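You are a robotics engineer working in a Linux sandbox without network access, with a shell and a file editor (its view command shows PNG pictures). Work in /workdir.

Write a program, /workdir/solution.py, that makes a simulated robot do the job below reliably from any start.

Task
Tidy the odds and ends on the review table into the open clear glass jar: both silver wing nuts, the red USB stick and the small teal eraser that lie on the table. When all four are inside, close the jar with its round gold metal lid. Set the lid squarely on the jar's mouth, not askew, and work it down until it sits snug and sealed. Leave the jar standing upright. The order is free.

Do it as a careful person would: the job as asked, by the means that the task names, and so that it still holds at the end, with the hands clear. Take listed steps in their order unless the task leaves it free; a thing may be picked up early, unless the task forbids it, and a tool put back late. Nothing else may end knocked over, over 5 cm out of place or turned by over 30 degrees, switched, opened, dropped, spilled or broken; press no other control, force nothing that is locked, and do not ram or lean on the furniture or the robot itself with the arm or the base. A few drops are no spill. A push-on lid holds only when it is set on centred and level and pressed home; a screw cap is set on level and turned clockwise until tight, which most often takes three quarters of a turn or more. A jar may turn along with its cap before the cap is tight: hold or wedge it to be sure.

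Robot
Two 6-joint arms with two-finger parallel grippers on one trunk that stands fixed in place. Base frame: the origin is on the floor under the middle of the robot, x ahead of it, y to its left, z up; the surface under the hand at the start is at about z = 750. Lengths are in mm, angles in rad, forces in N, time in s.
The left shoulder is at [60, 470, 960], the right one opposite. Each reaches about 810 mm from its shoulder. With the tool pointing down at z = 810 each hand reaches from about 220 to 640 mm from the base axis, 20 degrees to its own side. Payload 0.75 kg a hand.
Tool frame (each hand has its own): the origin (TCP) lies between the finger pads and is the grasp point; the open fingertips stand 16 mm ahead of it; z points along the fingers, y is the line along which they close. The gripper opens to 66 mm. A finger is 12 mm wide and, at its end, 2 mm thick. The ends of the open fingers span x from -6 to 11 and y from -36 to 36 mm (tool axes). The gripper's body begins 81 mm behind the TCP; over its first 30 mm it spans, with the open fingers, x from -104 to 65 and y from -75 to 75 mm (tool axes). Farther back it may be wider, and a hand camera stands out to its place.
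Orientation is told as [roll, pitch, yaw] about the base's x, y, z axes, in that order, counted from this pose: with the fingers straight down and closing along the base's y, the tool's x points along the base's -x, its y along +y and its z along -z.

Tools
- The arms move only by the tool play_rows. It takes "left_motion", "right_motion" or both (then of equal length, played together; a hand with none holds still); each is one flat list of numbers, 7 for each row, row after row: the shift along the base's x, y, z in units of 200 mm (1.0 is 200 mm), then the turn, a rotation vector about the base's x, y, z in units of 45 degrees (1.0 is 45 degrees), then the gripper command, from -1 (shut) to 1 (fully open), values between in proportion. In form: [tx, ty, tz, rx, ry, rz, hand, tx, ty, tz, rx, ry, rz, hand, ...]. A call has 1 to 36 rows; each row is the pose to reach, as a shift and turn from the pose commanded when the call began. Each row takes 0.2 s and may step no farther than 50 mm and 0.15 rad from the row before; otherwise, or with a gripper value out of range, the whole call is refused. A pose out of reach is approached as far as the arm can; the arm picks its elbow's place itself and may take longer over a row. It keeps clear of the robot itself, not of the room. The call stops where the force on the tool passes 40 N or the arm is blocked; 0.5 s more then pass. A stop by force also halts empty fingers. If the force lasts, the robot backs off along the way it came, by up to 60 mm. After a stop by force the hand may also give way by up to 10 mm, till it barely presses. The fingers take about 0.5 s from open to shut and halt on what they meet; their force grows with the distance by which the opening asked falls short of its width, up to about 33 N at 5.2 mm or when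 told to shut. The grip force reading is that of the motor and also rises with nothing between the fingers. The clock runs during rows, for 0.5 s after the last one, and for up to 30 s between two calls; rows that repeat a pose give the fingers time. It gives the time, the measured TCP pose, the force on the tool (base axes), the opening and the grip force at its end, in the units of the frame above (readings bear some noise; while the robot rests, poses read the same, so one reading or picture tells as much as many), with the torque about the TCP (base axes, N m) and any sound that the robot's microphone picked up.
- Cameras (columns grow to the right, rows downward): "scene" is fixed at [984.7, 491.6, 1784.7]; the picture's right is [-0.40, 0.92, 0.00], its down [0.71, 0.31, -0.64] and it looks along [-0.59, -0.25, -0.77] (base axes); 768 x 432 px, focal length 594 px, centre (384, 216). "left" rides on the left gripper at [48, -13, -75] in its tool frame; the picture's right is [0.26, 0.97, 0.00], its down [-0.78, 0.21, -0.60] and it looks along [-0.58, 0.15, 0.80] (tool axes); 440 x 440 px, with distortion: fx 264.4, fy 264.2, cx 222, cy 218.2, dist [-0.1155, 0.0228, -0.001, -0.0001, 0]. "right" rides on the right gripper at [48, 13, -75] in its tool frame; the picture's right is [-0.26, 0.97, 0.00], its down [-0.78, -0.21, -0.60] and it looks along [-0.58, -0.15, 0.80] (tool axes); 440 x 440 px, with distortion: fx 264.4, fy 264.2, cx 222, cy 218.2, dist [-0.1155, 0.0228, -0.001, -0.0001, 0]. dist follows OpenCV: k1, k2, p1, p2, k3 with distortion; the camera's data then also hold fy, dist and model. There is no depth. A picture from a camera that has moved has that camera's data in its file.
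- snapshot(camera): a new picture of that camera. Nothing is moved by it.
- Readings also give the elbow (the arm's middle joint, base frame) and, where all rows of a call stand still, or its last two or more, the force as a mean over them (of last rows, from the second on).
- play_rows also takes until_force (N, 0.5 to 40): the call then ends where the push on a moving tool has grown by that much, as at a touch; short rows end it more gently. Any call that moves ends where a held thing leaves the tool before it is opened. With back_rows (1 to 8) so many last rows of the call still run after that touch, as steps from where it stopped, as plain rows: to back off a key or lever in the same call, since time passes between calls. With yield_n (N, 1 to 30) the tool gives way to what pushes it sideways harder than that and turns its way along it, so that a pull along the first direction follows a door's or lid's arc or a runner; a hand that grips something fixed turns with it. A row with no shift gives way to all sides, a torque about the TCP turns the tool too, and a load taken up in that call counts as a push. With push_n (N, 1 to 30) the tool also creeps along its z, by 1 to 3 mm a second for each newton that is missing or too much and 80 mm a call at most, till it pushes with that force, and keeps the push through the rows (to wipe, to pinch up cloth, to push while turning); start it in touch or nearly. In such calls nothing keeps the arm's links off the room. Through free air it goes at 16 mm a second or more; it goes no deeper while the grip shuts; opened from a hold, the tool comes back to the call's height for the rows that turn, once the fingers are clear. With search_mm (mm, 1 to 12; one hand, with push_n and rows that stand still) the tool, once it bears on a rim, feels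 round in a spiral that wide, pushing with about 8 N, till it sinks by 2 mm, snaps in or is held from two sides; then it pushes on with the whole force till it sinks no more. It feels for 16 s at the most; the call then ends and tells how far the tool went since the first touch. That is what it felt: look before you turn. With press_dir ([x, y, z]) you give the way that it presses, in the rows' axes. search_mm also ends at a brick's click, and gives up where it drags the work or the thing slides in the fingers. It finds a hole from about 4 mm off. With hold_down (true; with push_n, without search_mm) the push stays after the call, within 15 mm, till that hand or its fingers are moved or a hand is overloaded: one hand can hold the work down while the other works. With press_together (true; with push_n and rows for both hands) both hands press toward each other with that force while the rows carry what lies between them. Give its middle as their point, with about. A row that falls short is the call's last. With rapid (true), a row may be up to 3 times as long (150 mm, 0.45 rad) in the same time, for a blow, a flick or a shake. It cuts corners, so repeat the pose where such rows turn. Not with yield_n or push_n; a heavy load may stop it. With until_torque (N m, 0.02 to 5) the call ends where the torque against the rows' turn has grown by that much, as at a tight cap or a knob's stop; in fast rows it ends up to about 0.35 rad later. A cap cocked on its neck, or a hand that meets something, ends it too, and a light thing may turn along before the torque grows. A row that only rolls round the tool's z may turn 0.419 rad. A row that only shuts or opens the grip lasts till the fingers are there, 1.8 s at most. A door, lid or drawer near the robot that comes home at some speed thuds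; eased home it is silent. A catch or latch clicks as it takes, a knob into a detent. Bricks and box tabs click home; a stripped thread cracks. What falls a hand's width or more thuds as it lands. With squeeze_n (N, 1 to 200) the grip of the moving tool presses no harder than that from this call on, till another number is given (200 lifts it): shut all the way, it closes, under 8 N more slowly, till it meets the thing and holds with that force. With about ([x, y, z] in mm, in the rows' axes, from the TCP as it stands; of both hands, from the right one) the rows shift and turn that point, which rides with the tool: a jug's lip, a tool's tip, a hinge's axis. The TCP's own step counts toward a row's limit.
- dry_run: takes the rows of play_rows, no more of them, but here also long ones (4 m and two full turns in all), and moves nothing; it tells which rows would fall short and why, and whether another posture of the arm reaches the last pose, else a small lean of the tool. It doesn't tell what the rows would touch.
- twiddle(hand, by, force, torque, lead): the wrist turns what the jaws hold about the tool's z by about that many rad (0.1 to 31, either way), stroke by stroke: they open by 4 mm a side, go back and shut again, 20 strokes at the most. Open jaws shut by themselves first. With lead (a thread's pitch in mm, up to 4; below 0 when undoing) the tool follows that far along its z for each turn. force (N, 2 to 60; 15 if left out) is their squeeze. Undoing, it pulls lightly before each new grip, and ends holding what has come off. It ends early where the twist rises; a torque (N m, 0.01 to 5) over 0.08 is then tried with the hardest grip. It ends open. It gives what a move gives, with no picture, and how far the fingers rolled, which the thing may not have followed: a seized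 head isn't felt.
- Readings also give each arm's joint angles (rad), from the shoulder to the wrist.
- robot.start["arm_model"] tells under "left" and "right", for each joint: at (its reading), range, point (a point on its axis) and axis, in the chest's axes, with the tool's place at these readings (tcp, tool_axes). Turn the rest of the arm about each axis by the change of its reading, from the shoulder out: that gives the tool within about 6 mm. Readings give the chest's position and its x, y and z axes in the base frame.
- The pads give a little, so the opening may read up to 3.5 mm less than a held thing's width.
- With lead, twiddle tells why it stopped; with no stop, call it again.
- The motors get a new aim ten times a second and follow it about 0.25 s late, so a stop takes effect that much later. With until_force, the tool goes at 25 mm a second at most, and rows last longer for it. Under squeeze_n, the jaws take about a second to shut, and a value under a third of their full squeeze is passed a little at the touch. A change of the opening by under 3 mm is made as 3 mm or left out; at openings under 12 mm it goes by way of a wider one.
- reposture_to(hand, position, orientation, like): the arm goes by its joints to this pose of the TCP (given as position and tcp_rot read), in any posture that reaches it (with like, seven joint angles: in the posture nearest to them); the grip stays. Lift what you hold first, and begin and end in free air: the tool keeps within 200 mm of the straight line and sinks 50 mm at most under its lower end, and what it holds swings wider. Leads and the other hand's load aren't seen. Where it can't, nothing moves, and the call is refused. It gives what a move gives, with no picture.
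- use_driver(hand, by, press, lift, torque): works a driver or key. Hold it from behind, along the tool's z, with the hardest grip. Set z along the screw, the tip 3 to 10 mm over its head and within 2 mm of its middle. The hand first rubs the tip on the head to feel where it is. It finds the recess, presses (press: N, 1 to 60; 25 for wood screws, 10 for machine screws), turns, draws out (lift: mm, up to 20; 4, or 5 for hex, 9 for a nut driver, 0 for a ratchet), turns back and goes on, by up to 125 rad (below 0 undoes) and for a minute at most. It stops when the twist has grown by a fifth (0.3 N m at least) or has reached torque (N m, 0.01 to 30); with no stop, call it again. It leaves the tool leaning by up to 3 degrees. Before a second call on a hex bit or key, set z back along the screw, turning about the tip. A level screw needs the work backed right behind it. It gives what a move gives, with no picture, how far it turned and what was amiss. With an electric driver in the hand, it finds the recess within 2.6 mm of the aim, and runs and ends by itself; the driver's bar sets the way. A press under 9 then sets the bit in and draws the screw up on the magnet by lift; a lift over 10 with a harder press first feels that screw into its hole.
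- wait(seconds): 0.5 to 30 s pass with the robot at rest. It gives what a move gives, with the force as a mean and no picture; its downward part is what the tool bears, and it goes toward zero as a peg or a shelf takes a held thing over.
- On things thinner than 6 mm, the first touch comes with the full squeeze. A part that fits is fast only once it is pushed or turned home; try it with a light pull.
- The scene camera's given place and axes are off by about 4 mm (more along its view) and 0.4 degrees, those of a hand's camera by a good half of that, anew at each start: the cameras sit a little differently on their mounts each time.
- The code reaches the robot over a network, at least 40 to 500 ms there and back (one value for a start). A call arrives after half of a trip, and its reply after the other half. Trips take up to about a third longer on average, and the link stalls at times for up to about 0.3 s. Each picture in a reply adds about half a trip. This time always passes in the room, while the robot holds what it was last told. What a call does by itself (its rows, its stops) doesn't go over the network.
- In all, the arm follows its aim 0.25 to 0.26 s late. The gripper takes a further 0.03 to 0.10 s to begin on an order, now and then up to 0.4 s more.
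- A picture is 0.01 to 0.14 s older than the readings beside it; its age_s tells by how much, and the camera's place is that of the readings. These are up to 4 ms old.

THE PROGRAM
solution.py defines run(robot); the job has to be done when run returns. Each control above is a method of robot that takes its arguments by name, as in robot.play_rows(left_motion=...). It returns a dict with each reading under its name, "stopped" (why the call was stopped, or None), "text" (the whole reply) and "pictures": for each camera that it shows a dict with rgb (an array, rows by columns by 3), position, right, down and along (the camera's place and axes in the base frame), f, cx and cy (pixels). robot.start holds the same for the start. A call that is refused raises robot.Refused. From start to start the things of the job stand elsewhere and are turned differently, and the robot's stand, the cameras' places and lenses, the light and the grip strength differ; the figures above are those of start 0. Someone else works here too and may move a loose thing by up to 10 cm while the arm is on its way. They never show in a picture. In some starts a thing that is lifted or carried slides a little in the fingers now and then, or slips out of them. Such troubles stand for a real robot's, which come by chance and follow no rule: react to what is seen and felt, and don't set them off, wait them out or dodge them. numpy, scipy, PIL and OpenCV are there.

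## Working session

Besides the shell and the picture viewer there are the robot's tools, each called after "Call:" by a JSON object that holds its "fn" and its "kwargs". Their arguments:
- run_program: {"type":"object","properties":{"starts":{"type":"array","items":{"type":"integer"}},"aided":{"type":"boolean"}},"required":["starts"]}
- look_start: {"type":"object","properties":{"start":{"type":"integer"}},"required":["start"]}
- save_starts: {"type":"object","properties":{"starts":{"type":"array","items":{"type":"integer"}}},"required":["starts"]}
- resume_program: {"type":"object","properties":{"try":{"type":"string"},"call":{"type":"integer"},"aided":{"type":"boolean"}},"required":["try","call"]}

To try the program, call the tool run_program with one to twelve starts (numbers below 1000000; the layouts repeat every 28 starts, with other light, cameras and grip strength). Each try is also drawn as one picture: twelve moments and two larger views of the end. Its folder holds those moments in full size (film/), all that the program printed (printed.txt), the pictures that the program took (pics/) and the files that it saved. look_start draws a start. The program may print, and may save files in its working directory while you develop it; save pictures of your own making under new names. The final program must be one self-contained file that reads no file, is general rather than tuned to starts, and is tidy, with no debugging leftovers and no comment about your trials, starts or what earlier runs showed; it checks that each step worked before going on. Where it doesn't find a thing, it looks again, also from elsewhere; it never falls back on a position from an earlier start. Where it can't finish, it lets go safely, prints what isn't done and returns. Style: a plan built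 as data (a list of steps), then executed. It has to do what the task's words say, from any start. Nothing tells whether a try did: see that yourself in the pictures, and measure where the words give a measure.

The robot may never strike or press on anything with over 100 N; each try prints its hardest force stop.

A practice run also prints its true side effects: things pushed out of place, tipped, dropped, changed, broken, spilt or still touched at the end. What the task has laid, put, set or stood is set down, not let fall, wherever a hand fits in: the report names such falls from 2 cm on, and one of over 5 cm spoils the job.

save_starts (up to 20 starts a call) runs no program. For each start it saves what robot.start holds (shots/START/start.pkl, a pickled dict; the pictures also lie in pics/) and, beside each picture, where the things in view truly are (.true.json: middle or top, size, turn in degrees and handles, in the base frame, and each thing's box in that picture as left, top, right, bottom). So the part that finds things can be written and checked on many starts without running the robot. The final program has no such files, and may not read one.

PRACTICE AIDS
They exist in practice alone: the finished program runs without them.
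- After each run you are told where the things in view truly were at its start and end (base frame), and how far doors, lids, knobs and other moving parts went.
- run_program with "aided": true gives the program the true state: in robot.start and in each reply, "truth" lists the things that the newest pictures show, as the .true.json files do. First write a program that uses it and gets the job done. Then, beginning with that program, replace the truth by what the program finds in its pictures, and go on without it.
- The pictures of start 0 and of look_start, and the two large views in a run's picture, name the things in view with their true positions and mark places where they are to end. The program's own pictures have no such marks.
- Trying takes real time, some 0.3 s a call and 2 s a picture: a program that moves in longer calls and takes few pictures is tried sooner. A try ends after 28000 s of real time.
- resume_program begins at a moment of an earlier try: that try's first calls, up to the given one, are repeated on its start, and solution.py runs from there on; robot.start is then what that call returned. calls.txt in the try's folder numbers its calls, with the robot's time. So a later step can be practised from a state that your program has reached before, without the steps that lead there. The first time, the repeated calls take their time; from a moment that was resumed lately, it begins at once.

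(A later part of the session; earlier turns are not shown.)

Call:
{"fn": "run_program", "kwargs": {"starts": [311,312,313,314,315,316,317,318,319,320,321,322]}}

```text
start 311: the program ran to its end; ended at 439 s after 190 calls; force stops 0; side effects: none; picture: runs/042_start311/film.png
truly, at the start (base frame, mm): wing nut middle [451.0, 167.0, 760.0], turned -40.0 degrees; glass storage jar middle [341.0, 7.0, 797.0], turned -32.0 degrees; wing nut middle [462.0, 241.0, 760.0], turned 102.0 degrees; usb stick middle [354.0, 345.0, 754.0], turned -73.0 degrees; eraser middle [392.0, -350.0, 756.0], turned -3.0 degrees; lid middle [470.0, -120.0, 825.0], turned -90.0 degrees; dial middle [470.0, -120.0, 798.0], turned to 0.0 degrees (shut 0.0, open 355.0); kitchen timer middle [470.0, -120.0, 767.0], turned -90.0 degrees; padlock middle [640.0, -100.0, 757.0], turned -70.0 degrees; tare button middle [644.0, 254.0, 768.0], slid to -0.0 (shut 0.0, open 2.0); index card middle [625.0, -230.0, 751.0], turned -87.0 degrees; calliper slider middle [633.0, 156.0, 757.0], slid to 12.0 (shut 0.0, open 145.0); scale power button middle [644.0, 346.0, 768.0], slid to -0.0 (shut 0.0, open 2.0); digital calliper middle [624.0, 99.0, 754.0], turned -90.0 degrees
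truly, at the end (base frame, mm): wing nut middle [372.0, -58.0, 762.0], turned -104.0 degrees; glass storage jar middle [347.0, -55.0, 797.0], turned -33.0 degrees; wing nut middle [365.0, -74.0, 766.0], turned -122.0 degrees; usb stick middle [333.0, -59.0, 777.0], turned -47.0 degrees; eraser middle [350.0, -57.0, 766.0], turned 51.0 degrees; rubber stamp middle [630.0, -380.0, 785.0], turned -90.0 degrees; dial middle [470.0, -120.0, 798.0], turned to 0.0 degrees (shut 0.0, open 355.0); lid middle [347.0, -55.0, 847.0], turned -69.0 degrees
truly, parts that move: dial turns from 0 (shut) to 355 (open) degrees: 0 at the start, 0 to 0 on the way, 0 at the end; tare button slides from 0 (shut) to 2 (open) mm: -0 at the start, -0 to -0 on the way, -0 at the end; calliper slider slides from 0 (shut) to 145 (open) mm: 12 at the start, 12 to 12 on the way, 12 at the end; scale power button slides from 0 (shut) to 2 (open) mm: -0 at the start, -0 to -0 on the way, -0 at the end; ink pad lid turns from 0 (shut) to 150 (open) degrees: -0 at the start, -0 to -0 on the way, -0 at the end; torch button slides from 0 (shut) to 2 (open) mm: -0 at the start, -0 to -0 on the way, -0 at the end; small carton lid turns from 0 (shut) to 150 (open) degrees: -0 at the start, -0 to -0 on the way, -0 at the end
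Trying to find the jar and the lid, and calibrate on them: the pictures of the jar and the lid don't agree.
The jar is filled and sealed.

start 312: the program ran to its end; ended at 335 s after 162 calls; force stops 0; side effects: none; picture: runs/042_start312/film.png
truly, at the start (base frame, mm): wing nut middle [447.0, 113.0, 760.0], turned -176.0 degrees; glass storage jar middle [348.0, -85.0, 797.0], turned 112.0 degrees; wing nut middle [356.0, 96.0, 760.0], turned 142.0 degrees; usb stick middle [365.0, 330.0, 754.0], turned 46.0 degrees; eraser middle [496.0, -246.0, 756.0], turned -151.0 degrees; lid middle [470.0, -170.0, 825.0], turned -90.0 degrees; dial middle [470.0, -170.0, 798.0], turned to 0.0 degrees (shut 0.0, open 355.0); kitchen timer middle [470.0, -170.0, 767.0], turned -90.0 degrees; padlock middle [640.0, -150.0, 757.0], turned -70.0 degrees; index card middle [625.0, -280.0, 751.0], turned -87.0 degrees
truly, at the end (base frame, mm): wing nut middle [328.0, -99.0, 773.0], turned 129.0 degrees; glass storage jar middle [348.0, -85.0, 797.0], turned 112.0 degrees; wing nut middle [364.0, -61.0, 770.0], turned 156.0 degrees; usb stick middle [351.0, -85.0, 771.0], turned -46.0 degrees; eraser middle [347.0, -82.0, 761.0], turned -117.0 degrees; dial middle [470.0, -170.0, 798.0], turned to 0.0 degrees (shut 0.0, open 355.0); lid middle [348.0, -85.0, 847.0], turned -72.0 degrees; rubber stamp middle [630.0, -430.0, 785.0], turned -90.0 degrees; kitchen timer middle [470.0, -170.0, 767.0], turned -90.0 degrees
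truly, parts that move: dial turns from 0 (shut) to 355 (open) degrees: 0 at the start, 0 to 0 on the way, 0 at the end; ink pad lid turns from 0 (shut) to 150 (open) degrees: -0 at the start, -0 to -0 on the way, -0 at the end; torch button slides from 0 (shut) to 2 (open) mm: -0 at the start, -0 to -0 on the way, -0 at the end; calliper slider slides from 0 (shut) to 145 (open) mm: 12 at the start, 12 to 12 on the way, 12 at the end; tare button slides from 0 (shut) to 2 (open) mm: -0 at the start, -0 to -0 on the way, -0 at the end; scale power button slides from 0 (shut) to 2 (open) mm: -0 at the start, -0 to -0 on the way, -0 at the end; small carton lid turns from 0 (shut) to 150 (open) degrees: -0 at the start, -0 to -0 on the way, -0 at the end
The jar is filled and sealed.

start 313: the program ran to its end; ended at 399 s after 171 calls; force stops 0; side effects: none; picture: runs/042_start313/film.png
truly, at the start (base frame, mm): wing nut middle [581.0, 111.0, 760.0], turned 44.0 degrees; glass storage jar middle [464.0, 13.0, 797.0], turned -142.0 degrees; wing nut middle [367.0, 153.0, 760.0], turned 33.0 degrees; usb stick middle [445.0, 396.0, 754.0], turned 84.0 degrees; eraser middle [381.0, -266.0, 756.0], turned -125.0 degrees; lid middle [520.0, -170.0, 825.0], turned -90.0 degrees; dial middle [520.0, -170.0, 798.0], turned to 0.0 degrees (shut 0.0, open 355.0); kitchen timer middle [520.0, -170.0, 767.0], turned -90.0 degrees; padlock middle [690.0, -150.0, 757.0], turned -70.0 degrees
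truly, at the end (base frame, mm): wing nut middle [488.0, 27.0, 769.0], turned -65.0 degrees; glass storage jar middle [464.0, 13.0, 797.0], turned -141.0 degrees; wing nut middle [444.0, 27.0, 760.0], turned -126.0 degrees; usb stick middle [457.0, -3.0, 771.0], turned 162.0 degrees; eraser middle [469.0, 11.0, 761.0], turned -120.0 degrees; dial middle [520.0, -170.0, 798.0], turned to 0.0 degrees (shut 0.0, open 355.0); kitchen timer middle [520.0, -170.0, 767.0], turned -90.0 degrees
truly, parts that move: dial turns from 0 (shut) to 355 (open) degrees: 0 at the start, 0 to 0 on the way, 0 at the end; ink pad lid turns from 0 (shut) to 150 (open) degrees: -0 at the start, -0 to -0 on the way, -0 at the end; calliper slider slides from 0 (shut) to 145 (open) mm: 12 at the start, 12 to 12 on the way, 12 at the end; tare button slides from 0 (shut) to 2 (open) mm: -0 at the start, -0 to -0 on the way, -0 at the end; torch button slides from 0 (shut) to 2 (open) mm: -0 at the start, -0 to -0 on the way, -0 at the end; scale power button slides from 0 (shut) to 2 (open) mm: -0 at the start, -0 to -0 on the way, -0 at the end; small carton lid turns from 0 (shut) to 150 (open) degrees: -0 at the start, -0 to -0 on the way, -0 at the end
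The jar is filled and sealed.

start 314: the program ran to its end; ended at 355 s after 167 calls; force stops 0; side effects: none; picture: runs/042_start314/film.png
truly, at the start (base frame, mm): wing nut middle [417.0, 169.0, 760.0], turned -4.0 degrees; glass storage jar middle [385.0, -29.0, 797.0], turned -156.0 degrees; wing nut middle [408.0, 288.0, 760.0], turned 34.0 degrees; usb stick middle [500.0, 171.0, 754.0], turned -1.0 degrees; eraser middle [504.0, -359.0, 756.0], turned 95.0 degrees; lid middle [470.0, -170.0, 825.0], turned -90.0 degrees; dial middle [470.0, -170.0, 798.0], turned to 0.0 degrees (shut 0.0, open 355.0); kitchen timer middle [470.0, -170.0, 767.0], turned -90.0 degrees; calliper slider middle [633.0, 106.0, 757.0], slid to 12.0 (shut 0.0, open 145.0); digital calliper middle [624.0, 49.0, 754.0], turned -90.0 degrees; padlock middle [640.0, -150.0, 757.0], turned -70.0 degrees; tare button middle [644.0, 204.0, 768.0], slid to -0.0 (shut 0.0, open 2.0); index card middle [625.0, -280.0, 751.0], turned -87.0 degrees; scale power button middle [644.0, 296.0, 768.0], slid to -0.0 (shut 0.0, open 2.0)
truly, at the end (base frame, mm): wing nut middle [365.0, -18.0, 760.0], turned -110.0 degrees; glass storage jar middle [385.0, -29.0, 797.0], turned -156.0 degrees; wing nut middle [392.0, -31.0, 785.0], turned -55.0 degrees; usb stick middle [392.0, -32.0, 771.0], turned -86.0 degrees; eraser middle [386.0, -32.0, 761.0], turned 58.0 degrees; dial middle [470.0, -170.0, 798.0], turned to 0.0 degrees (shut 0.0, open 355.0); rubber stamp middle [630.0, -430.0, 785.0], turned -90.0 degrees; kitchen timer middle [470.0, -170.0, 767.0], turned -90.0 degrees
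truly, parts that move: dial turns from 0 (shut) to 355 (open) degrees: 0 at the start, 0 to 0 on the way, 0 at the end; calliper slider slides from 0 (shut) to 145 (open) mm: 12 at the start, 12 to 12 on the way, 12 at the end; tare button slides from 0 (shut) to 2 (open) mm: -0 at the start, -0 to -0 on the way, -0 at the end; scale power button slides from 0 (shut) to 2 (open) mm: -0 at the start, -0 to -0 on the way, -0 at the end; ink pad lid turns from 0 (shut) to 150 (open) degrees: -0 at the start, -0 to -0 on the way, -0 at the end; torch button slides from 0 (shut) to 2 (open) mm: -0 at the start, -0 to -0 on the way, -0 at the end; small carton lid turns from 0 (shut) to 150 (open) degrees: -0 at the start, -0 to -0 on the way, -0 at the end
The jar is filled and sealed.

start 315: the program ran to its end; ended at 379 s after 176 calls; force stops 0; side effects: none; picture: runs/042_start315/film.png
truly, at the start (base frame, mm): wing nut middle [373.0, 207.0, 760.0], turned -8.0 degrees; glass storage jar middle [398.0, 7.0, 797.0], turned -93.0 degrees; wing nut middle [500.0, 187.0, 760.0], turned -80.0 degrees; usb stick middle [310.0, 327.0, 754.0], turned 138.0 degrees; eraser middle [483.0, -377.0, 756.0], turned -83.0 degrees; lid middle [470.0, -170.0, 825.0], turned -90.0 degrees; dial middle [470.0, -170.0, 798.0], turned to 0.0 degrees (shut 0.0, open 355.0); kitchen timer middle [470.0, -170.0, 767.0], turned -90.0 degrees
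truly, at the end (base frame, mm): wing nut middle [401.0, -14.0, 769.0], turned -48.0 degrees; glass storage jar middle [398.0, 7.0, 797.0], turned -93.0 degrees; wing nut middle [383.0, -20.0, 765.0], turned -30.0 degrees; usb stick middle [416.0, 13.0, 770.0], turned 99.0 degrees; eraser middle [396.0, 10.0, 761.0], turned -126.0 degrees; dial middle [470.0, -170.0, 798.0], turned to 0.0 degrees (shut 0.0, open 355.0); rubber stamp middle [630.0, -430.0, 785.0], turned -90.0 degrees; kitchen timer middle [470.0, -170.0, 767.0], turned -90.0 degrees
truly, parts that move: dial turns from 0 (shut) to 355 (open) degrees: 0 at the start, 0 to 0 on the way, 0 at the end; ink pad lid turns from 0 (shut) to 150 (open) degrees: -0 at the start, -0 to -0 on the way, -0 at the end; calliper slider slides from 0 (shut) to 145 (open) mm: 12 at the start, 12 to 12 on the way, 12 at the end; torch button slides from 0 (shut) to 2 (open) mm: -0 at the start, -0 to -0 on the way, -0 at the end; tare button slides from 0 (shut) to 2 (open) mm: -0 at the start, -0 to -0 on the way, -0 at the end; scale power button slides from 0 (shut) to 2 (open) mm: -0 at the start, -0 to -0 on the way, -0 at the end; small carton lid turns from 0 (shut) to 150 (open) degrees: -0 at the start, -0 to -0 on the way, -0 at the end
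The jar is filled and sealed.

start 316: the program ran to its end; ended at 470 s after 211 calls; force stops 0; side effects: none; picture: runs/042_start316/film.png
truly, at the start (base frame, mm): wing nut middle [440.0, 194.0, 760.0], turned 167.0 degrees; glass storage jar middle [385.0, 58.0, 797.0], turned -106.0 degrees; wing nut middle [360.0, 237.0, 760.0], turned 95.0 degrees; usb stick middle [521.0, 335.0, 754.0], turned -105.0 degrees; eraser middle [538.0, -255.0, 756.0], turned -56.0 degrees; lid middle [470.0, -170.0, 825.0], turned -90.0 degrees; dial middle [470.0, -170.0, 798.0], turned to 0.0 degrees (shut 0.0, open 355.0); kitchen timer middle [470.0, -170.0, 767.0], turned -90.0 degrees; scale power button middle [644.0, 296.0, 768.0], slid to -0.0 (shut 0.0, open 2.0); tare button middle [644.0, 204.0, 768.0], slid to -0.0 (shut 0.0, open 2.0); calliper slider middle [633.0, 106.0, 757.0], slid to 12.0 (shut 0.0, open 145.0); padlock middle [640.0, -150.0, 757.0], turned -70.0 degrees; digital scale middle [700.0, 250.0, 760.0], turned -90.0 degrees; digital calliper middle [624.0, 49.0, 754.0], turned -90.0 degrees; index card middle [625.0, -280.0, 751.0], turned -87.0 degrees
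truly, at the end (base frame, mm): wing nut middle [350.0, -2.0, 796.0], turned 129.0 degrees; glass storage jar middle [348.0, 2.0, 797.0], turned -105.0 degrees; wing nut middle [351.0, -2.0, 785.0], turned 122.0 degrees; usb stick middle [344.0, -2.0, 771.0], turned -51.0 degrees; eraser middle [350.0, 1.0, 761.0], turned -113.0 degrees; dial middle [470.0, -170.0, 798.0], turned to 0.0 degrees (shut 0.0, open 355.0); rubber stamp middle [630.0, -430.0, 785.0], turned -90.0 degrees; kitchen timer middle [470.0, -170.0, 767.0], turned -90.0 degrees
truly, parts that move: dial turns from 0 (shut) to 355 (open) degrees: 0 at the start, 0 to 0 on the way, 0 at the end; scale power button slides from 0 (shut) to 2 (open) mm: -0 at the start, -0 to -0 on the way, -0 at the end; tare button slides from 0 (shut) to 2 (open) mm: -0 at the start, -0 to -0 on the way, -0 at the end; calliper slider slides from 0 (shut) to 145 (open) mm: 12 at the start, 12 to 12 on the way, 12 at the end; torch button slides from 0 (shut) to 2 (open) mm: -0 at the start, -0 to -0 on the way, -0 at the end; ink pad lid turns from 0 (shut) to 150 (open) degrees: -0 at the start, -0 to -0 on the way, -0 at the end; small carton lid turns from 0 (shut) to 150 (open) degrees: -0 at the start, -0 to -0 on the way, -0 at the end
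Trying to find the jar and the lid, and calibrate on them: the pictures of the jar and the lid don't agree.
The jar is filled and sealed.

start 317: the program ran to its end; ended at 354 s after 167 calls; force stops 0; side effects: none; picture: runs/042_start317/film.png
truly, at the start (base frame, mm): wing nut middle [420.0, 132.0, 760.0], turned -43.0 degrees; glass storage jar middle [389.0, -5.0, 797.0], turned 122.0 degrees; wing nut middle [493.0, 101.0, 760.0], turned 146.0 degrees; usb stick middle [519.0, 322.0, 754.0], turned -80.0 degrees; eraser middle [542.0, -250.0, 756.0], turned -147.0 degrees; lid middle [520.0, -170.0, 825.0], turned -90.0 degrees; dial middle [520.0, -170.0, 798.0], turned to 0.0 degrees (shut 0.0, open 355.0); kitchen timer middle [520.0, -170.0, 767.0], turned -90.0 degrees; padlock middle [690.0, -150.0, 757.0], turned -70.0 degrees
truly, at the end (base frame, mm): wing nut middle [377.0, -24.0, 763.0], turned 17.0 degrees; glass storage jar middle [389.0, -5.0, 797.0], turned 122.0 degrees; wing nut middle [403.0, -30.0, 766.0], turned -106.0 degrees; usb stick middle [403.0, 4.0, 776.0], turned 140.0 degrees; eraser middle [383.0, -1.0, 761.0], turned -150.0 degrees; dial middle [520.0, -170.0, 798.0], turned to 0.0 degrees (shut 0.0, open 355.0)
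truly, parts that move: dial turns from 0 (shut) to 355 (open) degrees: 0 at the start, 0 to 0 on the way, 0 at the end; calliper slider slides from 0 (shut) to 145 (open) mm: 12 at the start, 12 to 12 on the way, 12 at the end; ink pad lid turns from 0 (shut) to 150 (open) degrees: -0 at the start, -0 to -0 on the way, -0 at the end; torch button slides from 0 (shut) to 2 (open) mm: -0 at the start, -0 to -0 on the way, -0 at the end; tare button slides from 0 (shut) to 2 (open) mm: -0 at the start, -0 to -0 on the way, -0 at the end; scale power button slides from 0 (shut) to 2 (open) mm: -0 at the start, -0 to -0 on the way, -0 at the end; small carton lid turns from 0 (shut) to 150 (open) degrees: -0 at the start, -0 to -0 on the way, -0 at the end
The jar is filled and sealed.

start 318: the program ran to its end; ended at 365 s after 178 calls; force stops 1, the hardest at 43 N; side effects: none; picture: runs/042_start318/film.png
truly, at the start (base frame, mm): wing nut middle [505.0, 121.0, 760.0], turned -176.0 degrees; glass storage jar middle [376.0, -42.0, 797.0], turned 86.0 degrees; wing nut middle [377.0, 203.0, 760.0], turned -145.0 degrees; usb stick middle [510.0, 341.0, 754.0], turned 86.0 degrees; eraser middle [471.0, -299.0, 756.0], turned -84.0 degrees; lid middle [520.0, -170.0, 825.0], turned -90.0 degrees; dial middle [520.0, -170.0, 798.0], turned to 0.0 degrees (shut 0.0, open 355.0); kitchen timer middle [520.0, -170.0, 767.0], turned -90.0 degrees; padlock middle [690.0, -150.0, 757.0], turned -70.0 degrees
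truly, at the end (base frame, mm): wing nut middle [373.0, -62.0, 770.0], turned 26.0 degrees; glass storage jar middle [376.0, -42.0, 797.0], turned 86.0 degrees; wing nut middle [383.0, -13.0, 765.0], turned 159.0 degrees; usb stick middle [396.0, -62.0, 784.0], turned 99.0 degrees; eraser middle [372.0, -44.0, 761.0], turned -126.0 degrees; dial middle [520.0, -170.0, 798.0], turned to 0.0 degrees (shut 0.0, open 355.0)
truly, parts that move: dial turns from 0 (shut) to 355 (open) degrees: 0 at the start, 0 to 0 on the way, 0 at the end; torch button slides from 0 (shut) to 2 (open) mm: -0 at the start, -0 to -0 on the way, -0 at the end; calliper slider slides from 0 (shut) to 145 (open) mm: 12 at the start, 12 to 12 on the way, 12 at the end; tare button slides from 0 (shut) to 2 (open) mm: -0 at the start, -0 to -0 on the way, -0 at the end; scale power button slides from 0 (shut) to 2 (open) mm: -0 at the start, -0 to -0 on the way, -0 at the end; ink pad lid turns from 0 (shut) to 150 (open) degrees: -0 at the start, -0 to -0 on the way, -0 at the end; small carton lid turns from 0 (shut) to 150 (open) degrees: -0 at the start, -0 to -0 on the way, -0 at the end
The jar is filled and sealed.

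start 319: the program ran to its end; ended at 384 s after 190 calls; force stops 0; side effects: none; picture: runs/042_start319/film.png
truly, at the start (base frame, mm): wing nut middle [277.0, 185.0, 760.0], turned -130.0 degrees; glass storage jar middle [293.0, -24.0, 797.0], turned -157.0 degrees; wing nut middle [383.0, 133.0, 760.0], turned -169.0 degrees; usb stick middle [443.0, 304.0, 754.0], turned 120.0 degrees; eraser middle [297.0, -268.0, 756.0], turned -7.0 degrees; lid middle [420.0, -170.0, 825.0], turned -90.0 degrees; dial middle [420.0, -170.0, 798.0], turned to 0.0 degrees (shut 0.0, open 355.0); kitchen timer middle [420.0, -170.0, 767.0], turned -90.0 degrees; calliper slider middle [583.0, 106.0, 757.0], slid to 12.0 (shut 0.0, open 145.0); tare button middle [594.0, 204.0, 768.0], slid to -0.0 (shut 0.0, open 2.0); digital calliper middle [574.0, 49.0, 754.0], turned -90.0 degrees; scale power button middle [594.0, 296.0, 768.0], slid to -0.0 (shut 0.0, open 2.0); digital scale middle [650.0, 250.0, 760.0], turned -90.0 degrees
truly, at the end (base frame, mm): wing nut middle [309.0, -15.0, 769.0], turned -30.0 degrees; glass storage jar middle [293.0, -22.0, 797.0], turned -157.0 degrees; wing nut middle [299.0, 6.0, 765.0], turned -173.0 degrees; usb stick middle [298.0, -41.0, 769.0], turned -162.0 degrees; eraser middle [290.0, -24.0, 761.0], turned 56.0 degrees; rubber stamp middle [580.0, -430.0, 785.0], turned -90.0 degrees; dial middle [420.0, -170.0, 798.0], turned to 0.0 degrees (shut 0.0, open 355.0); kitchen timer middle [420.0, -170.0, 767.0], turned -90.0 degrees; index card middle [575.0, -280.0, 751.0], turned -87.0 degrees
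truly, parts that move: dial turns from 0 (shut) to 355 (open) degrees: 0 at the start, 0 to 0 on the way, 0 at the end; calliper slider slides from 0 (shut) to 145 (open) mm: 12 at the start, 12 to 12 on the way, 12 at the end; tare button slides from 0 (shut) to 2 (open) mm: -0 at the start, -0 to -0 on the way, -0 at the end; scale power button slides from 0 (shut) to 2 (open) mm: -0 at the start, -0 to -0 on the way, -0 at the end; small carton lid turns from 0 (shut) to 150 (open) degrees: -0 at the start, -0 to -0 on the way, -0 at the end; ink pad lid turns from 0 (shut) to 150 (open) degrees: -0 at the start, -0 to -0 on the way, -0 at the end; torch button slides from 0 (shut) to 2 (open) mm: -0 at the start, -0 to -0 on the way, -0 at the end
The jar is filled and sealed.

start 320: the program ran to its end; ended at 355 s after 169 calls; force stops 0; side effects: none; picture: runs/042_start320/film.png
truly, at the start (base frame, mm): wing nut middle [441.0, 101.0, 760.0], turned 100.0 degrees; glass storage jar middle [411.0, 6.0, 797.0], turned -62.0 degrees; wing nut middle [470.0, 198.0, 760.0], turned 57.0 degrees; usb stick middle [367.0, 366.0, 754.0], turned 11.0 degrees; eraser middle [448.0, -337.0, 756.0], turned 13.0 degrees; lid middle [470.0, -170.0, 825.0], turned -90.0 degrees; dial middle [470.0, -170.0, 798.0], turned to 0.0 degrees (shut 0.0, open 355.0); kitchen timer middle [470.0, -170.0, 767.0], turned -90.0 degrees; tare button middle [644.0, 204.0, 768.0], slid to -0.0 (shut 0.0, open 2.0)
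truly, at the end (base frame, mm): wing nut middle [385.0, 6.0, 765.0], turned 113.0 degrees; glass storage jar middle [411.0, 6.0, 797.0], turned -62.0 degrees; wing nut middle [390.0, 7.0, 765.0], turned -126.0 degrees; usb stick middle [429.0, -7.0, 764.0], turned 52.0 degrees; eraser middle [414.0, 2.0, 761.0], turned 56.0 degrees; dial middle [470.0, -170.0, 798.0], turned to 0.0 degrees (shut 0.0, open 355.0); rubber stamp middle [630.0, -430.0, 785.0], turned -90.0 degrees; kitchen timer middle [470.0, -170.0, 767.0], turned -90.0 degrees
truly, parts that move: dial turns from 0 (shut) to 355 (open) degrees: 0 at the start, 0 to 0 on the way, 0 at the end; tare button slides from 0 (shut) to 2 (open) mm: -0 at the start, -0 to -0 on the way, -0 at the end; ink pad lid turns from 0 (shut) to 150 (open) degrees: -0 at the start, -0 to -0 on the way, -0 at the end; torch button slides from 0 (shut) to 2 (open) mm: -0 at the start, -0 to -0 on the way, -0 at the end; calliper slider slides from 0 (shut) to 145 (open) mm: 12 at the start, 12 to 12 on the way, 12 at the end; scale power button slides from 0 (shut) to 2 (open) mm: -0 at the start, -0 to -0 on the way, -0 at the end; small carton lid turns from 0 (shut) to 150 (open) degrees: -0 at the start, -0 to -0 on the way, -0 at the end
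The jar is filled and sealed.

start 321: the program ran to its end; ended at 347 s after 165 calls; force stops 0; side effects: none; picture: runs/042_start321/film.png
truly, at the start (base frame, mm): wing nut middle [510.0, 272.0, 760.0], turned -27.0 degrees; glass storage jar middle [487.0, 30.0, 797.0], turned 114.0 degrees; wing nut middle [410.0, 130.0, 760.0], turned 174.0 degrees; usb stick middle [344.0, 385.0, 754.0], turned 168.0 degrees; eraser middle [400.0, -297.0, 756.0], turned 166.0 degrees; lid middle [470.0, -120.0, 825.0], turned -90.0 degrees; dial middle [470.0, -120.0, 798.0], turned to 0.0 degrees (shut 0.0, open 355.0); kitchen timer middle [470.0, -120.0, 767.0], turned -90.0 degrees; calliper slider middle [633.0, 156.0, 757.0], slid to 12.0 (shut 0.0, open 145.0); tare button middle [644.0, 254.0, 768.0], slid to -0.0 (shut 0.0, open 2.0); digital calliper middle [624.0, 99.0, 754.0], turned -90.0 degrees; scale power button middle [644.0, 346.0, 768.0], slid to -0.0 (shut 0.0, open 2.0); digital scale middle [700.0, 300.0, 760.0], turned -90.0 degrees
truly, at the end (base frame, mm): wing nut middle [495.0, 22.0, 796.0], turned -46.0 degrees; glass storage jar middle [487.0, 30.0, 797.0], turned 114.0 degrees; wing nut middle [495.0, 22.0, 785.0], turned 135.0 degrees; usb stick middle [489.0, 24.0, 771.0], turned 134.0 degrees; eraser middle [488.0, 26.0, 761.0], turned -140.0 degrees; rubber stamp middle [630.0, -380.0, 785.0], turned -90.0 degrees
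truly, parts that move: dial turns from 0 (shut) to 355 (open) degrees: 0 at the start, 0 to 0 on the way, 0 at the end; calliper slider slides from 0 (shut) to 145 (open) mm: 12 at the start, 12 to 12 on the way, 12 at the end; tare button slides from 0 (shut) to 2 (open) mm: -0 at the start, -0 to -0 on the way, -0 at the end; scale power button slides from 0 (shut) to 2 (open) mm: -0 at the start, -0 to -0 on the way, -0 at the end; torch button slides from 0 (shut) to 2 (open) mm: -0 at the start, -0 to -0 on the way, -0 at the end; ink pad lid turns from 0 (shut) to 150 (open) degrees: -0 at the start, -0 to -0 on the way, -0 at the end; turntable button slides from 0 (shut) to 2 (open) mm: -0 at the start, -0 to -0 on the way, -0 at the end
The jar is filled and sealed.

start 322: the program ran to its end; ended at 340 s after 170 calls; force stops 0; side effects: none; picture: runs/042_start322/film.png
truly, at the start (base frame, mm): wing nut middle [573.0, 45.0, 760.0], turned -120.0 degrees; glass storage jar middle [388.0, -30.0, 797.0], turned 108.0 degrees; wing nut middle [476.0, 164.0, 760.0], turned 65.0 degrees; usb stick middle [372.0, 306.0, 754.0], turned -75.0 degrees; eraser middle [457.0, -253.0, 756.0], turned 53.0 degrees; lid middle [520.0, -170.0, 825.0], turned -90.0 degrees; dial middle [520.0, -170.0, 798.0], turned to 0.0 degrees (shut 0.0, open 355.0); kitchen timer middle [520.0, -170.0, 767.0], turned -90.0 degrees; padlock middle [690.0, -150.0, 757.0], turned -70.0 degrees; calliper slider middle [683.0, 106.0, 757.0], slid to 12.0 (shut 0.0, open 145.0)
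truly, at the end (base frame, mm): wing nut middle [400.0, -38.0, 772.0], turned -111.0 degrees; glass storage jar middle [388.0, -30.0, 797.0], turned 108.0 degrees; wing nut middle [411.0, -35.0, 760.0], turned 46.0 degrees; usb stick middle [384.0, -19.0, 771.0], turned -2.0 degrees; eraser middle [384.0, -32.0, 761.0], turned 50.0 degrees; dial middle [520.0, -170.0, 798.0], turned to 0.0 degrees (shut 0.0, open 355.0)
truly, parts that move: dial turns from 0 (shut) to 355 (open) degrees: 0 at the start, 0 to 0 on the way, 0 at the end; calliper slider slides from 0 (shut) to 145 (open) mm: 12 at the start, 12 to 12 on the way, 12 at the end; ink pad lid turns from 0 (shut) to 150 (open) degrees: -0 at the start, -0 to -0 on the way, -0 at the end; torch button slides from 0 (shut) to 2 (open) mm: -0 at the start, -0 to -0 on the way, -0 at the end; tare button slides from 0 (shut) to 2 (open) mm: -0 at the start, -0 to -0 on the way, -0 at the end; scale power button slides from 0 (shut) to 2 (open) mm: -0 at the start, -0 to -0 on the way, -0 at the end
The jar is filled and sealed.
```

```bash
cd /workdir; ls runs | tail -15; ls runs/042_start311 runs/042_start311/pics | head -80; grep -n -i "stop" runs/042_start318/calls.txt | head -20
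```

```text
040_start309
040_start310
041_start305
042_start311
042_start312
042_start313
042_start314
042_start315
042_start316
042_start317
042_start318
042_start319
042_start320
042_start321
042_start322
runs/042_start311:
calls.txt
film
film.png
pics
printed.txt
solution.py

runs/042_start311/pics:
000_left.json
000_left.png
000_right.json
000_right.png
000_scene.json
000_scene.png
004_scene.json
004_scene.png
005_scene.json
005_scene.png
009_right.json
009_right.png
012_right.json
012_right.png
015_right.json
015_right.png
018_right.json
018_right.png
020_right.json
020_right.png
023_right.json
023_right.png
028_left.json
028_left.png
031_left.json
031_left.png
034_left.json
034_left.png
036_left.json
036_left.png
038_left.json
038_left.png
041_left.json
041_left.png
044_scene.json
044_scene.png
045_scene.json
045_scene.png
046_scene.json
046_scene.png
050_right.json
050_right.png
053_right.json
053_right.png
055_right.json
055_right.png
058_right.json
058_right.png
060_right.json
060_right.png
062_right.json
062_right.png
066_left.json
066_left.png
068_left.json
068_left.png
071_left.json
071_left.png
073_left.json
073_left.png
075_left.json
075_left.png
078_left.json
078_left.png
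081_scene.json
081_scene.png
082_scene.json
082_scene.png
084_right.json
084_right.png
086_scene.json
```

```bash
cd /workdir; for s in 311 312 313 314 315 316 317 318 319 320 321 322; do echo "== $s"; ls runs/042_start$s/pics/*.png | tail -4 | xargs -n1 basename | tr '\n' ' '; echo; ls runs/042_start$s/film | tr '\n' ' '; echo; cat runs/042_start$s/printed.txt | tail -8; done; head -5 runs/042_start318/calls.txt; cmp solution.py runs/042_start322/solution.py && echo same
```

```text
== 311
195_right.png 199_right.png 209_right.png 217_right.png 
00_0s.png 01_17s.png 02_46s.png 03_84s.png 04_112s.png 05_140s.png 06_200s.png 07_221s.png 08_250s.png 09_302s.png 10_365s.png 11_439s.png 
Trying to find the jar and the lid, and calibrate on them: the pictures of the jar and the lid don't agree.
The jar is filled and sealed.
== 312
159_right.png 162_right.png 174_right.png 187_right.png 
00_0s.png 01_18s.png 02_43s.png 03_82s.png 04_102s.png 05_127s.png 06_150s.png 07_178s.png 08_195s.png 09_232s.png 10_275s.png 11_335s.png 
The jar is filled and sealed.
== 313
173_right.png 176_right.png 190_left.png 200_left.png 
00_0s.png 01_19s.png 02_48s.png 03_83s.png 04_113s.png 05_136s.png 06_164s.png 07_195s.png 08_236s.png 09_260s.png 10_323s.png 11_399s.png 
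The jar is filled and sealed.
== 314
164_right.png 169_right.png 182_right.png 191_right.png 
00_0s.png 01_8s.png 02_47s.png 03_81s.png 04_109s.png 05_126s.png 06_159s.png 07_177s.png 08_216s.png 09_249s.png 10_316s.png 11_355s.png 
The jar is filled and sealed.
== 315
178_right.png 183_right.png 194_left.png 204_left.png 
00_0s.png 01_18s.png 02_38s.png 03_80s.png 04_109s.png 05_135s.png 06_157s.png 07_188s.png 08_221s.png 09_269s.png 10_318s.png 11_379s.png 
The jar is filled and sealed.
== 316
202_right.png 213_right.png 224_right.png 240_left.png 
00_0s.png 01_18s.png 02_47s.png 03_87s.png 04_115s.png 05_141s.png 06_193s.png 07_233s.png 08_269s.png 09_313s.png 10_378s.png 11_470s.png 
Trying to find the jar and the lid, and calibrate on them: the pictures of the jar and the lid don't agree.
The jar is filled and sealed.
== 317
165_right.png 169_right.png 182_right.png 192_right.png 
00_0s.png 01_8s.png 02_42s.png 03_75s.png 04_109s.png 05_120s.png 06_149s.png 07_177s.png 08_211s.png 09_238s.png 10_302s.png 11_354s.png 
The jar is filled and sealed.
== 318
173_right.png 178_right.png 189_right.png 205_right.png 
00_0s.png 01_17s.png 02_40s.png 03_77s.png 04_100s.png 05_124s.png 06_144s.png 07_170s.png 08_203s.png 09_253s.png 10_305s.png 11_365s.png 
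The jar is filled and sealed.
== 319
191_right.png 196_right.png 208_right.png 216_right.png 
00_0s.png 01_22s.png 02_40s.png 03_84s.png 04_121s.png 05_129s.png 06_159s.png 07_187s.png 08_222s.png 09_258s.png 10_311s.png 11_384s.png 
The jar is filled and sealed.
== 320
174_right.png 178_right.png 190_left.png 198_left.png 
00_0s.png 01_18s.png 02_44s.png 03_75s.png 04_103s.png 05_117s.png 06_143s.png 07_184s.png 08_205s.png 09_234s.png 10_294s.png 11_355s.png 
The jar is filled and sealed.
== 321
160_right.png 164_right.png 177_left.png 192_left.png 
00_0s.png 01_18s.png 02_39s.png 03_71s.png 04_103s.png 05_112s.png 06_139s.png 07_162s.png 08_201s.png 09_237s.png 10_282s.png 11_347s.png 
The jar is filled and sealed.
== 322
169_right.png 174_right.png 185_right.png 198_right.png 
00_0s.png 01_17s.png 02_45s.png 03_75s.png 04_100s.png 05_120s.png 06_145s.png 07_172s.png 08_210s.png 09_233s.png 10_288s.png 11_340s.png 
The jar is filled and sealed.
1 2.8 s play_rows
2 6.5 s play_rows
3 6.7 s snapshot
4 7.9 s snapshot
5 17.4 s play_rows
same
```

View /workdir/runs/042_start318/film.png

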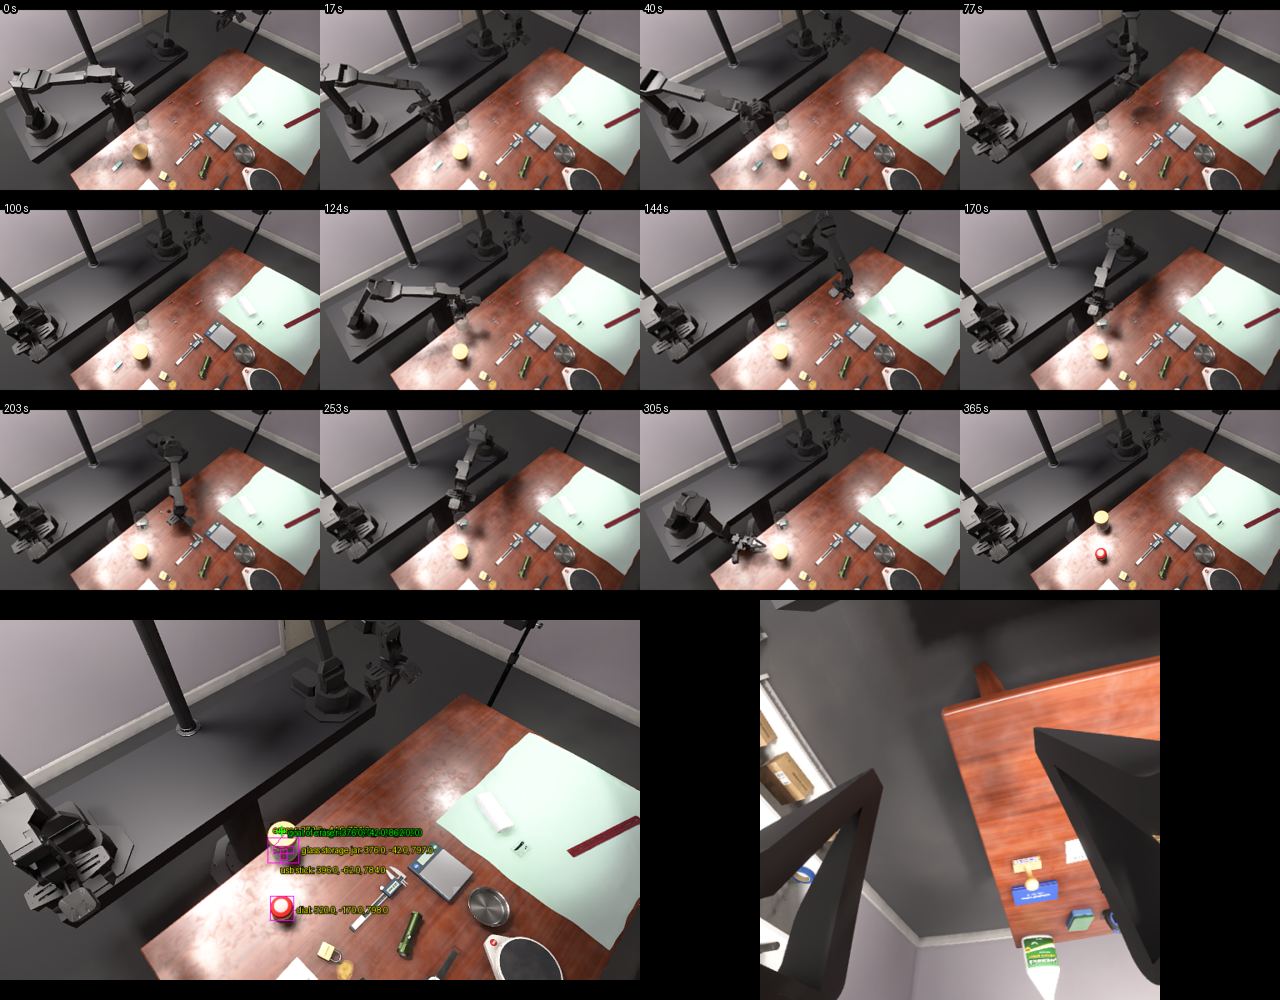

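```bash
cd /workdir; cat > /tmp/mont42.py <<'E'
import glob, cv2, numpy as np
tiles=[]; ends=[]
for s in range(311,323):
    ps=sorted(p for p in glob.glob(f'runs/042_start{s}/pics/*.png') if 'scene' not in p)
    im=cv2.imread(ps[-1]); im=im.copy()
    cv2.putText(im,f'{s} {ps[-1].split("/")[-1]}',(5,20),0,0.6,(0,255,0),2)
    tiles.append(im)
    f=sorted(glob.glob(f'runs/042_start{s}/film/*.png'))[-1]
    e=cv2.imread(f); ends.append(e)
    print(s,e.shape)
rows=[np.hstack(tiles[i:i+4]) for i in range(0,12,4)]
cv2.imwrite('/tmp/mont42_hand.png',np.vstack(rows))
out=[]
for s,e in zip(range(311,323),ends):
    h,w=e.shape[:2]
    c=e[int(h*.25):int(h*.95),int(w*.25):int(w*.8)]
    c=cv2.resize(c,(480,344),interpolation=cv2.INTER_CUBIC)
    cv2.putText(c,str(s),(5,20),0,0.6,(0,255,0),2); out.append(c)
cv2.imwrite('/tmp/mont42_scene.png',np.vstack([np.hstack(out[i:i+4]) for i in range(0,12,4)]))
E
python3 /tmp/mont42.py; tail -45 runs/042_start318/calls.txt
```

```text
311 (400, 640, 3)
312 (400, 640, 3)
313 (400, 640, 3)
314 (400, 640, 3)
315 (400, 640, 3)
316 (400, 640, 3)
317 (400, 640, 3)
318 (400, 640, 3)
319 (400, 640, 3)
320 (400, 640, 3)
321 (400, 640, 3)
322 (400, 640, 3)
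134 293.1 s play_rows
135 297.4 s play_rows
136 297.6 s snapshot
137 299.2 s play_rows
138 302.6 s reposture_to
139 305.0 s play_rows
140 305.2 s snapshot
141 306.8 s play_rows
142 307.9 s play_rows
143 309.0 s play_rows
144 310.9 s play_rows
145 312.2 s play_rows
146 314.1 s play_rows
147 316.6 s play_rows
148 316.8 s snapshot
149 320.7 s play_rows
150 322.0 s play_rows
151 323.0 s play_rows
152 323.2 s snapshot
153 325.4 s play_rows
154 326.4 s play_rows
155 328.2 s play_rows
156 330.1 s play_rows
157 333.0 s play_rows
158 334.7 s play_rows
159 335.9 s play_rows
160 338.4 s reposture_to
161 339.6 s play_rows
162 339.8 s snapshot
163 342.6 s play_rows
164 343.9 s play_rows
165 345.0 s play_rows
166 346.1 s play_rows
167 347.2 s play_rows
168 348.2 s play_rows
169 350.0 s play_rows
170 351.5 s play_rows
171 352.9 s play_rows
172 354.4 s play_rows
173 355.9 s play_rows
174 357.3 s play_rows
175 358.8 s play_rows
176 360.7 s play_rows
177 360.9 s snapshot
178 365.3 s play_rows
```

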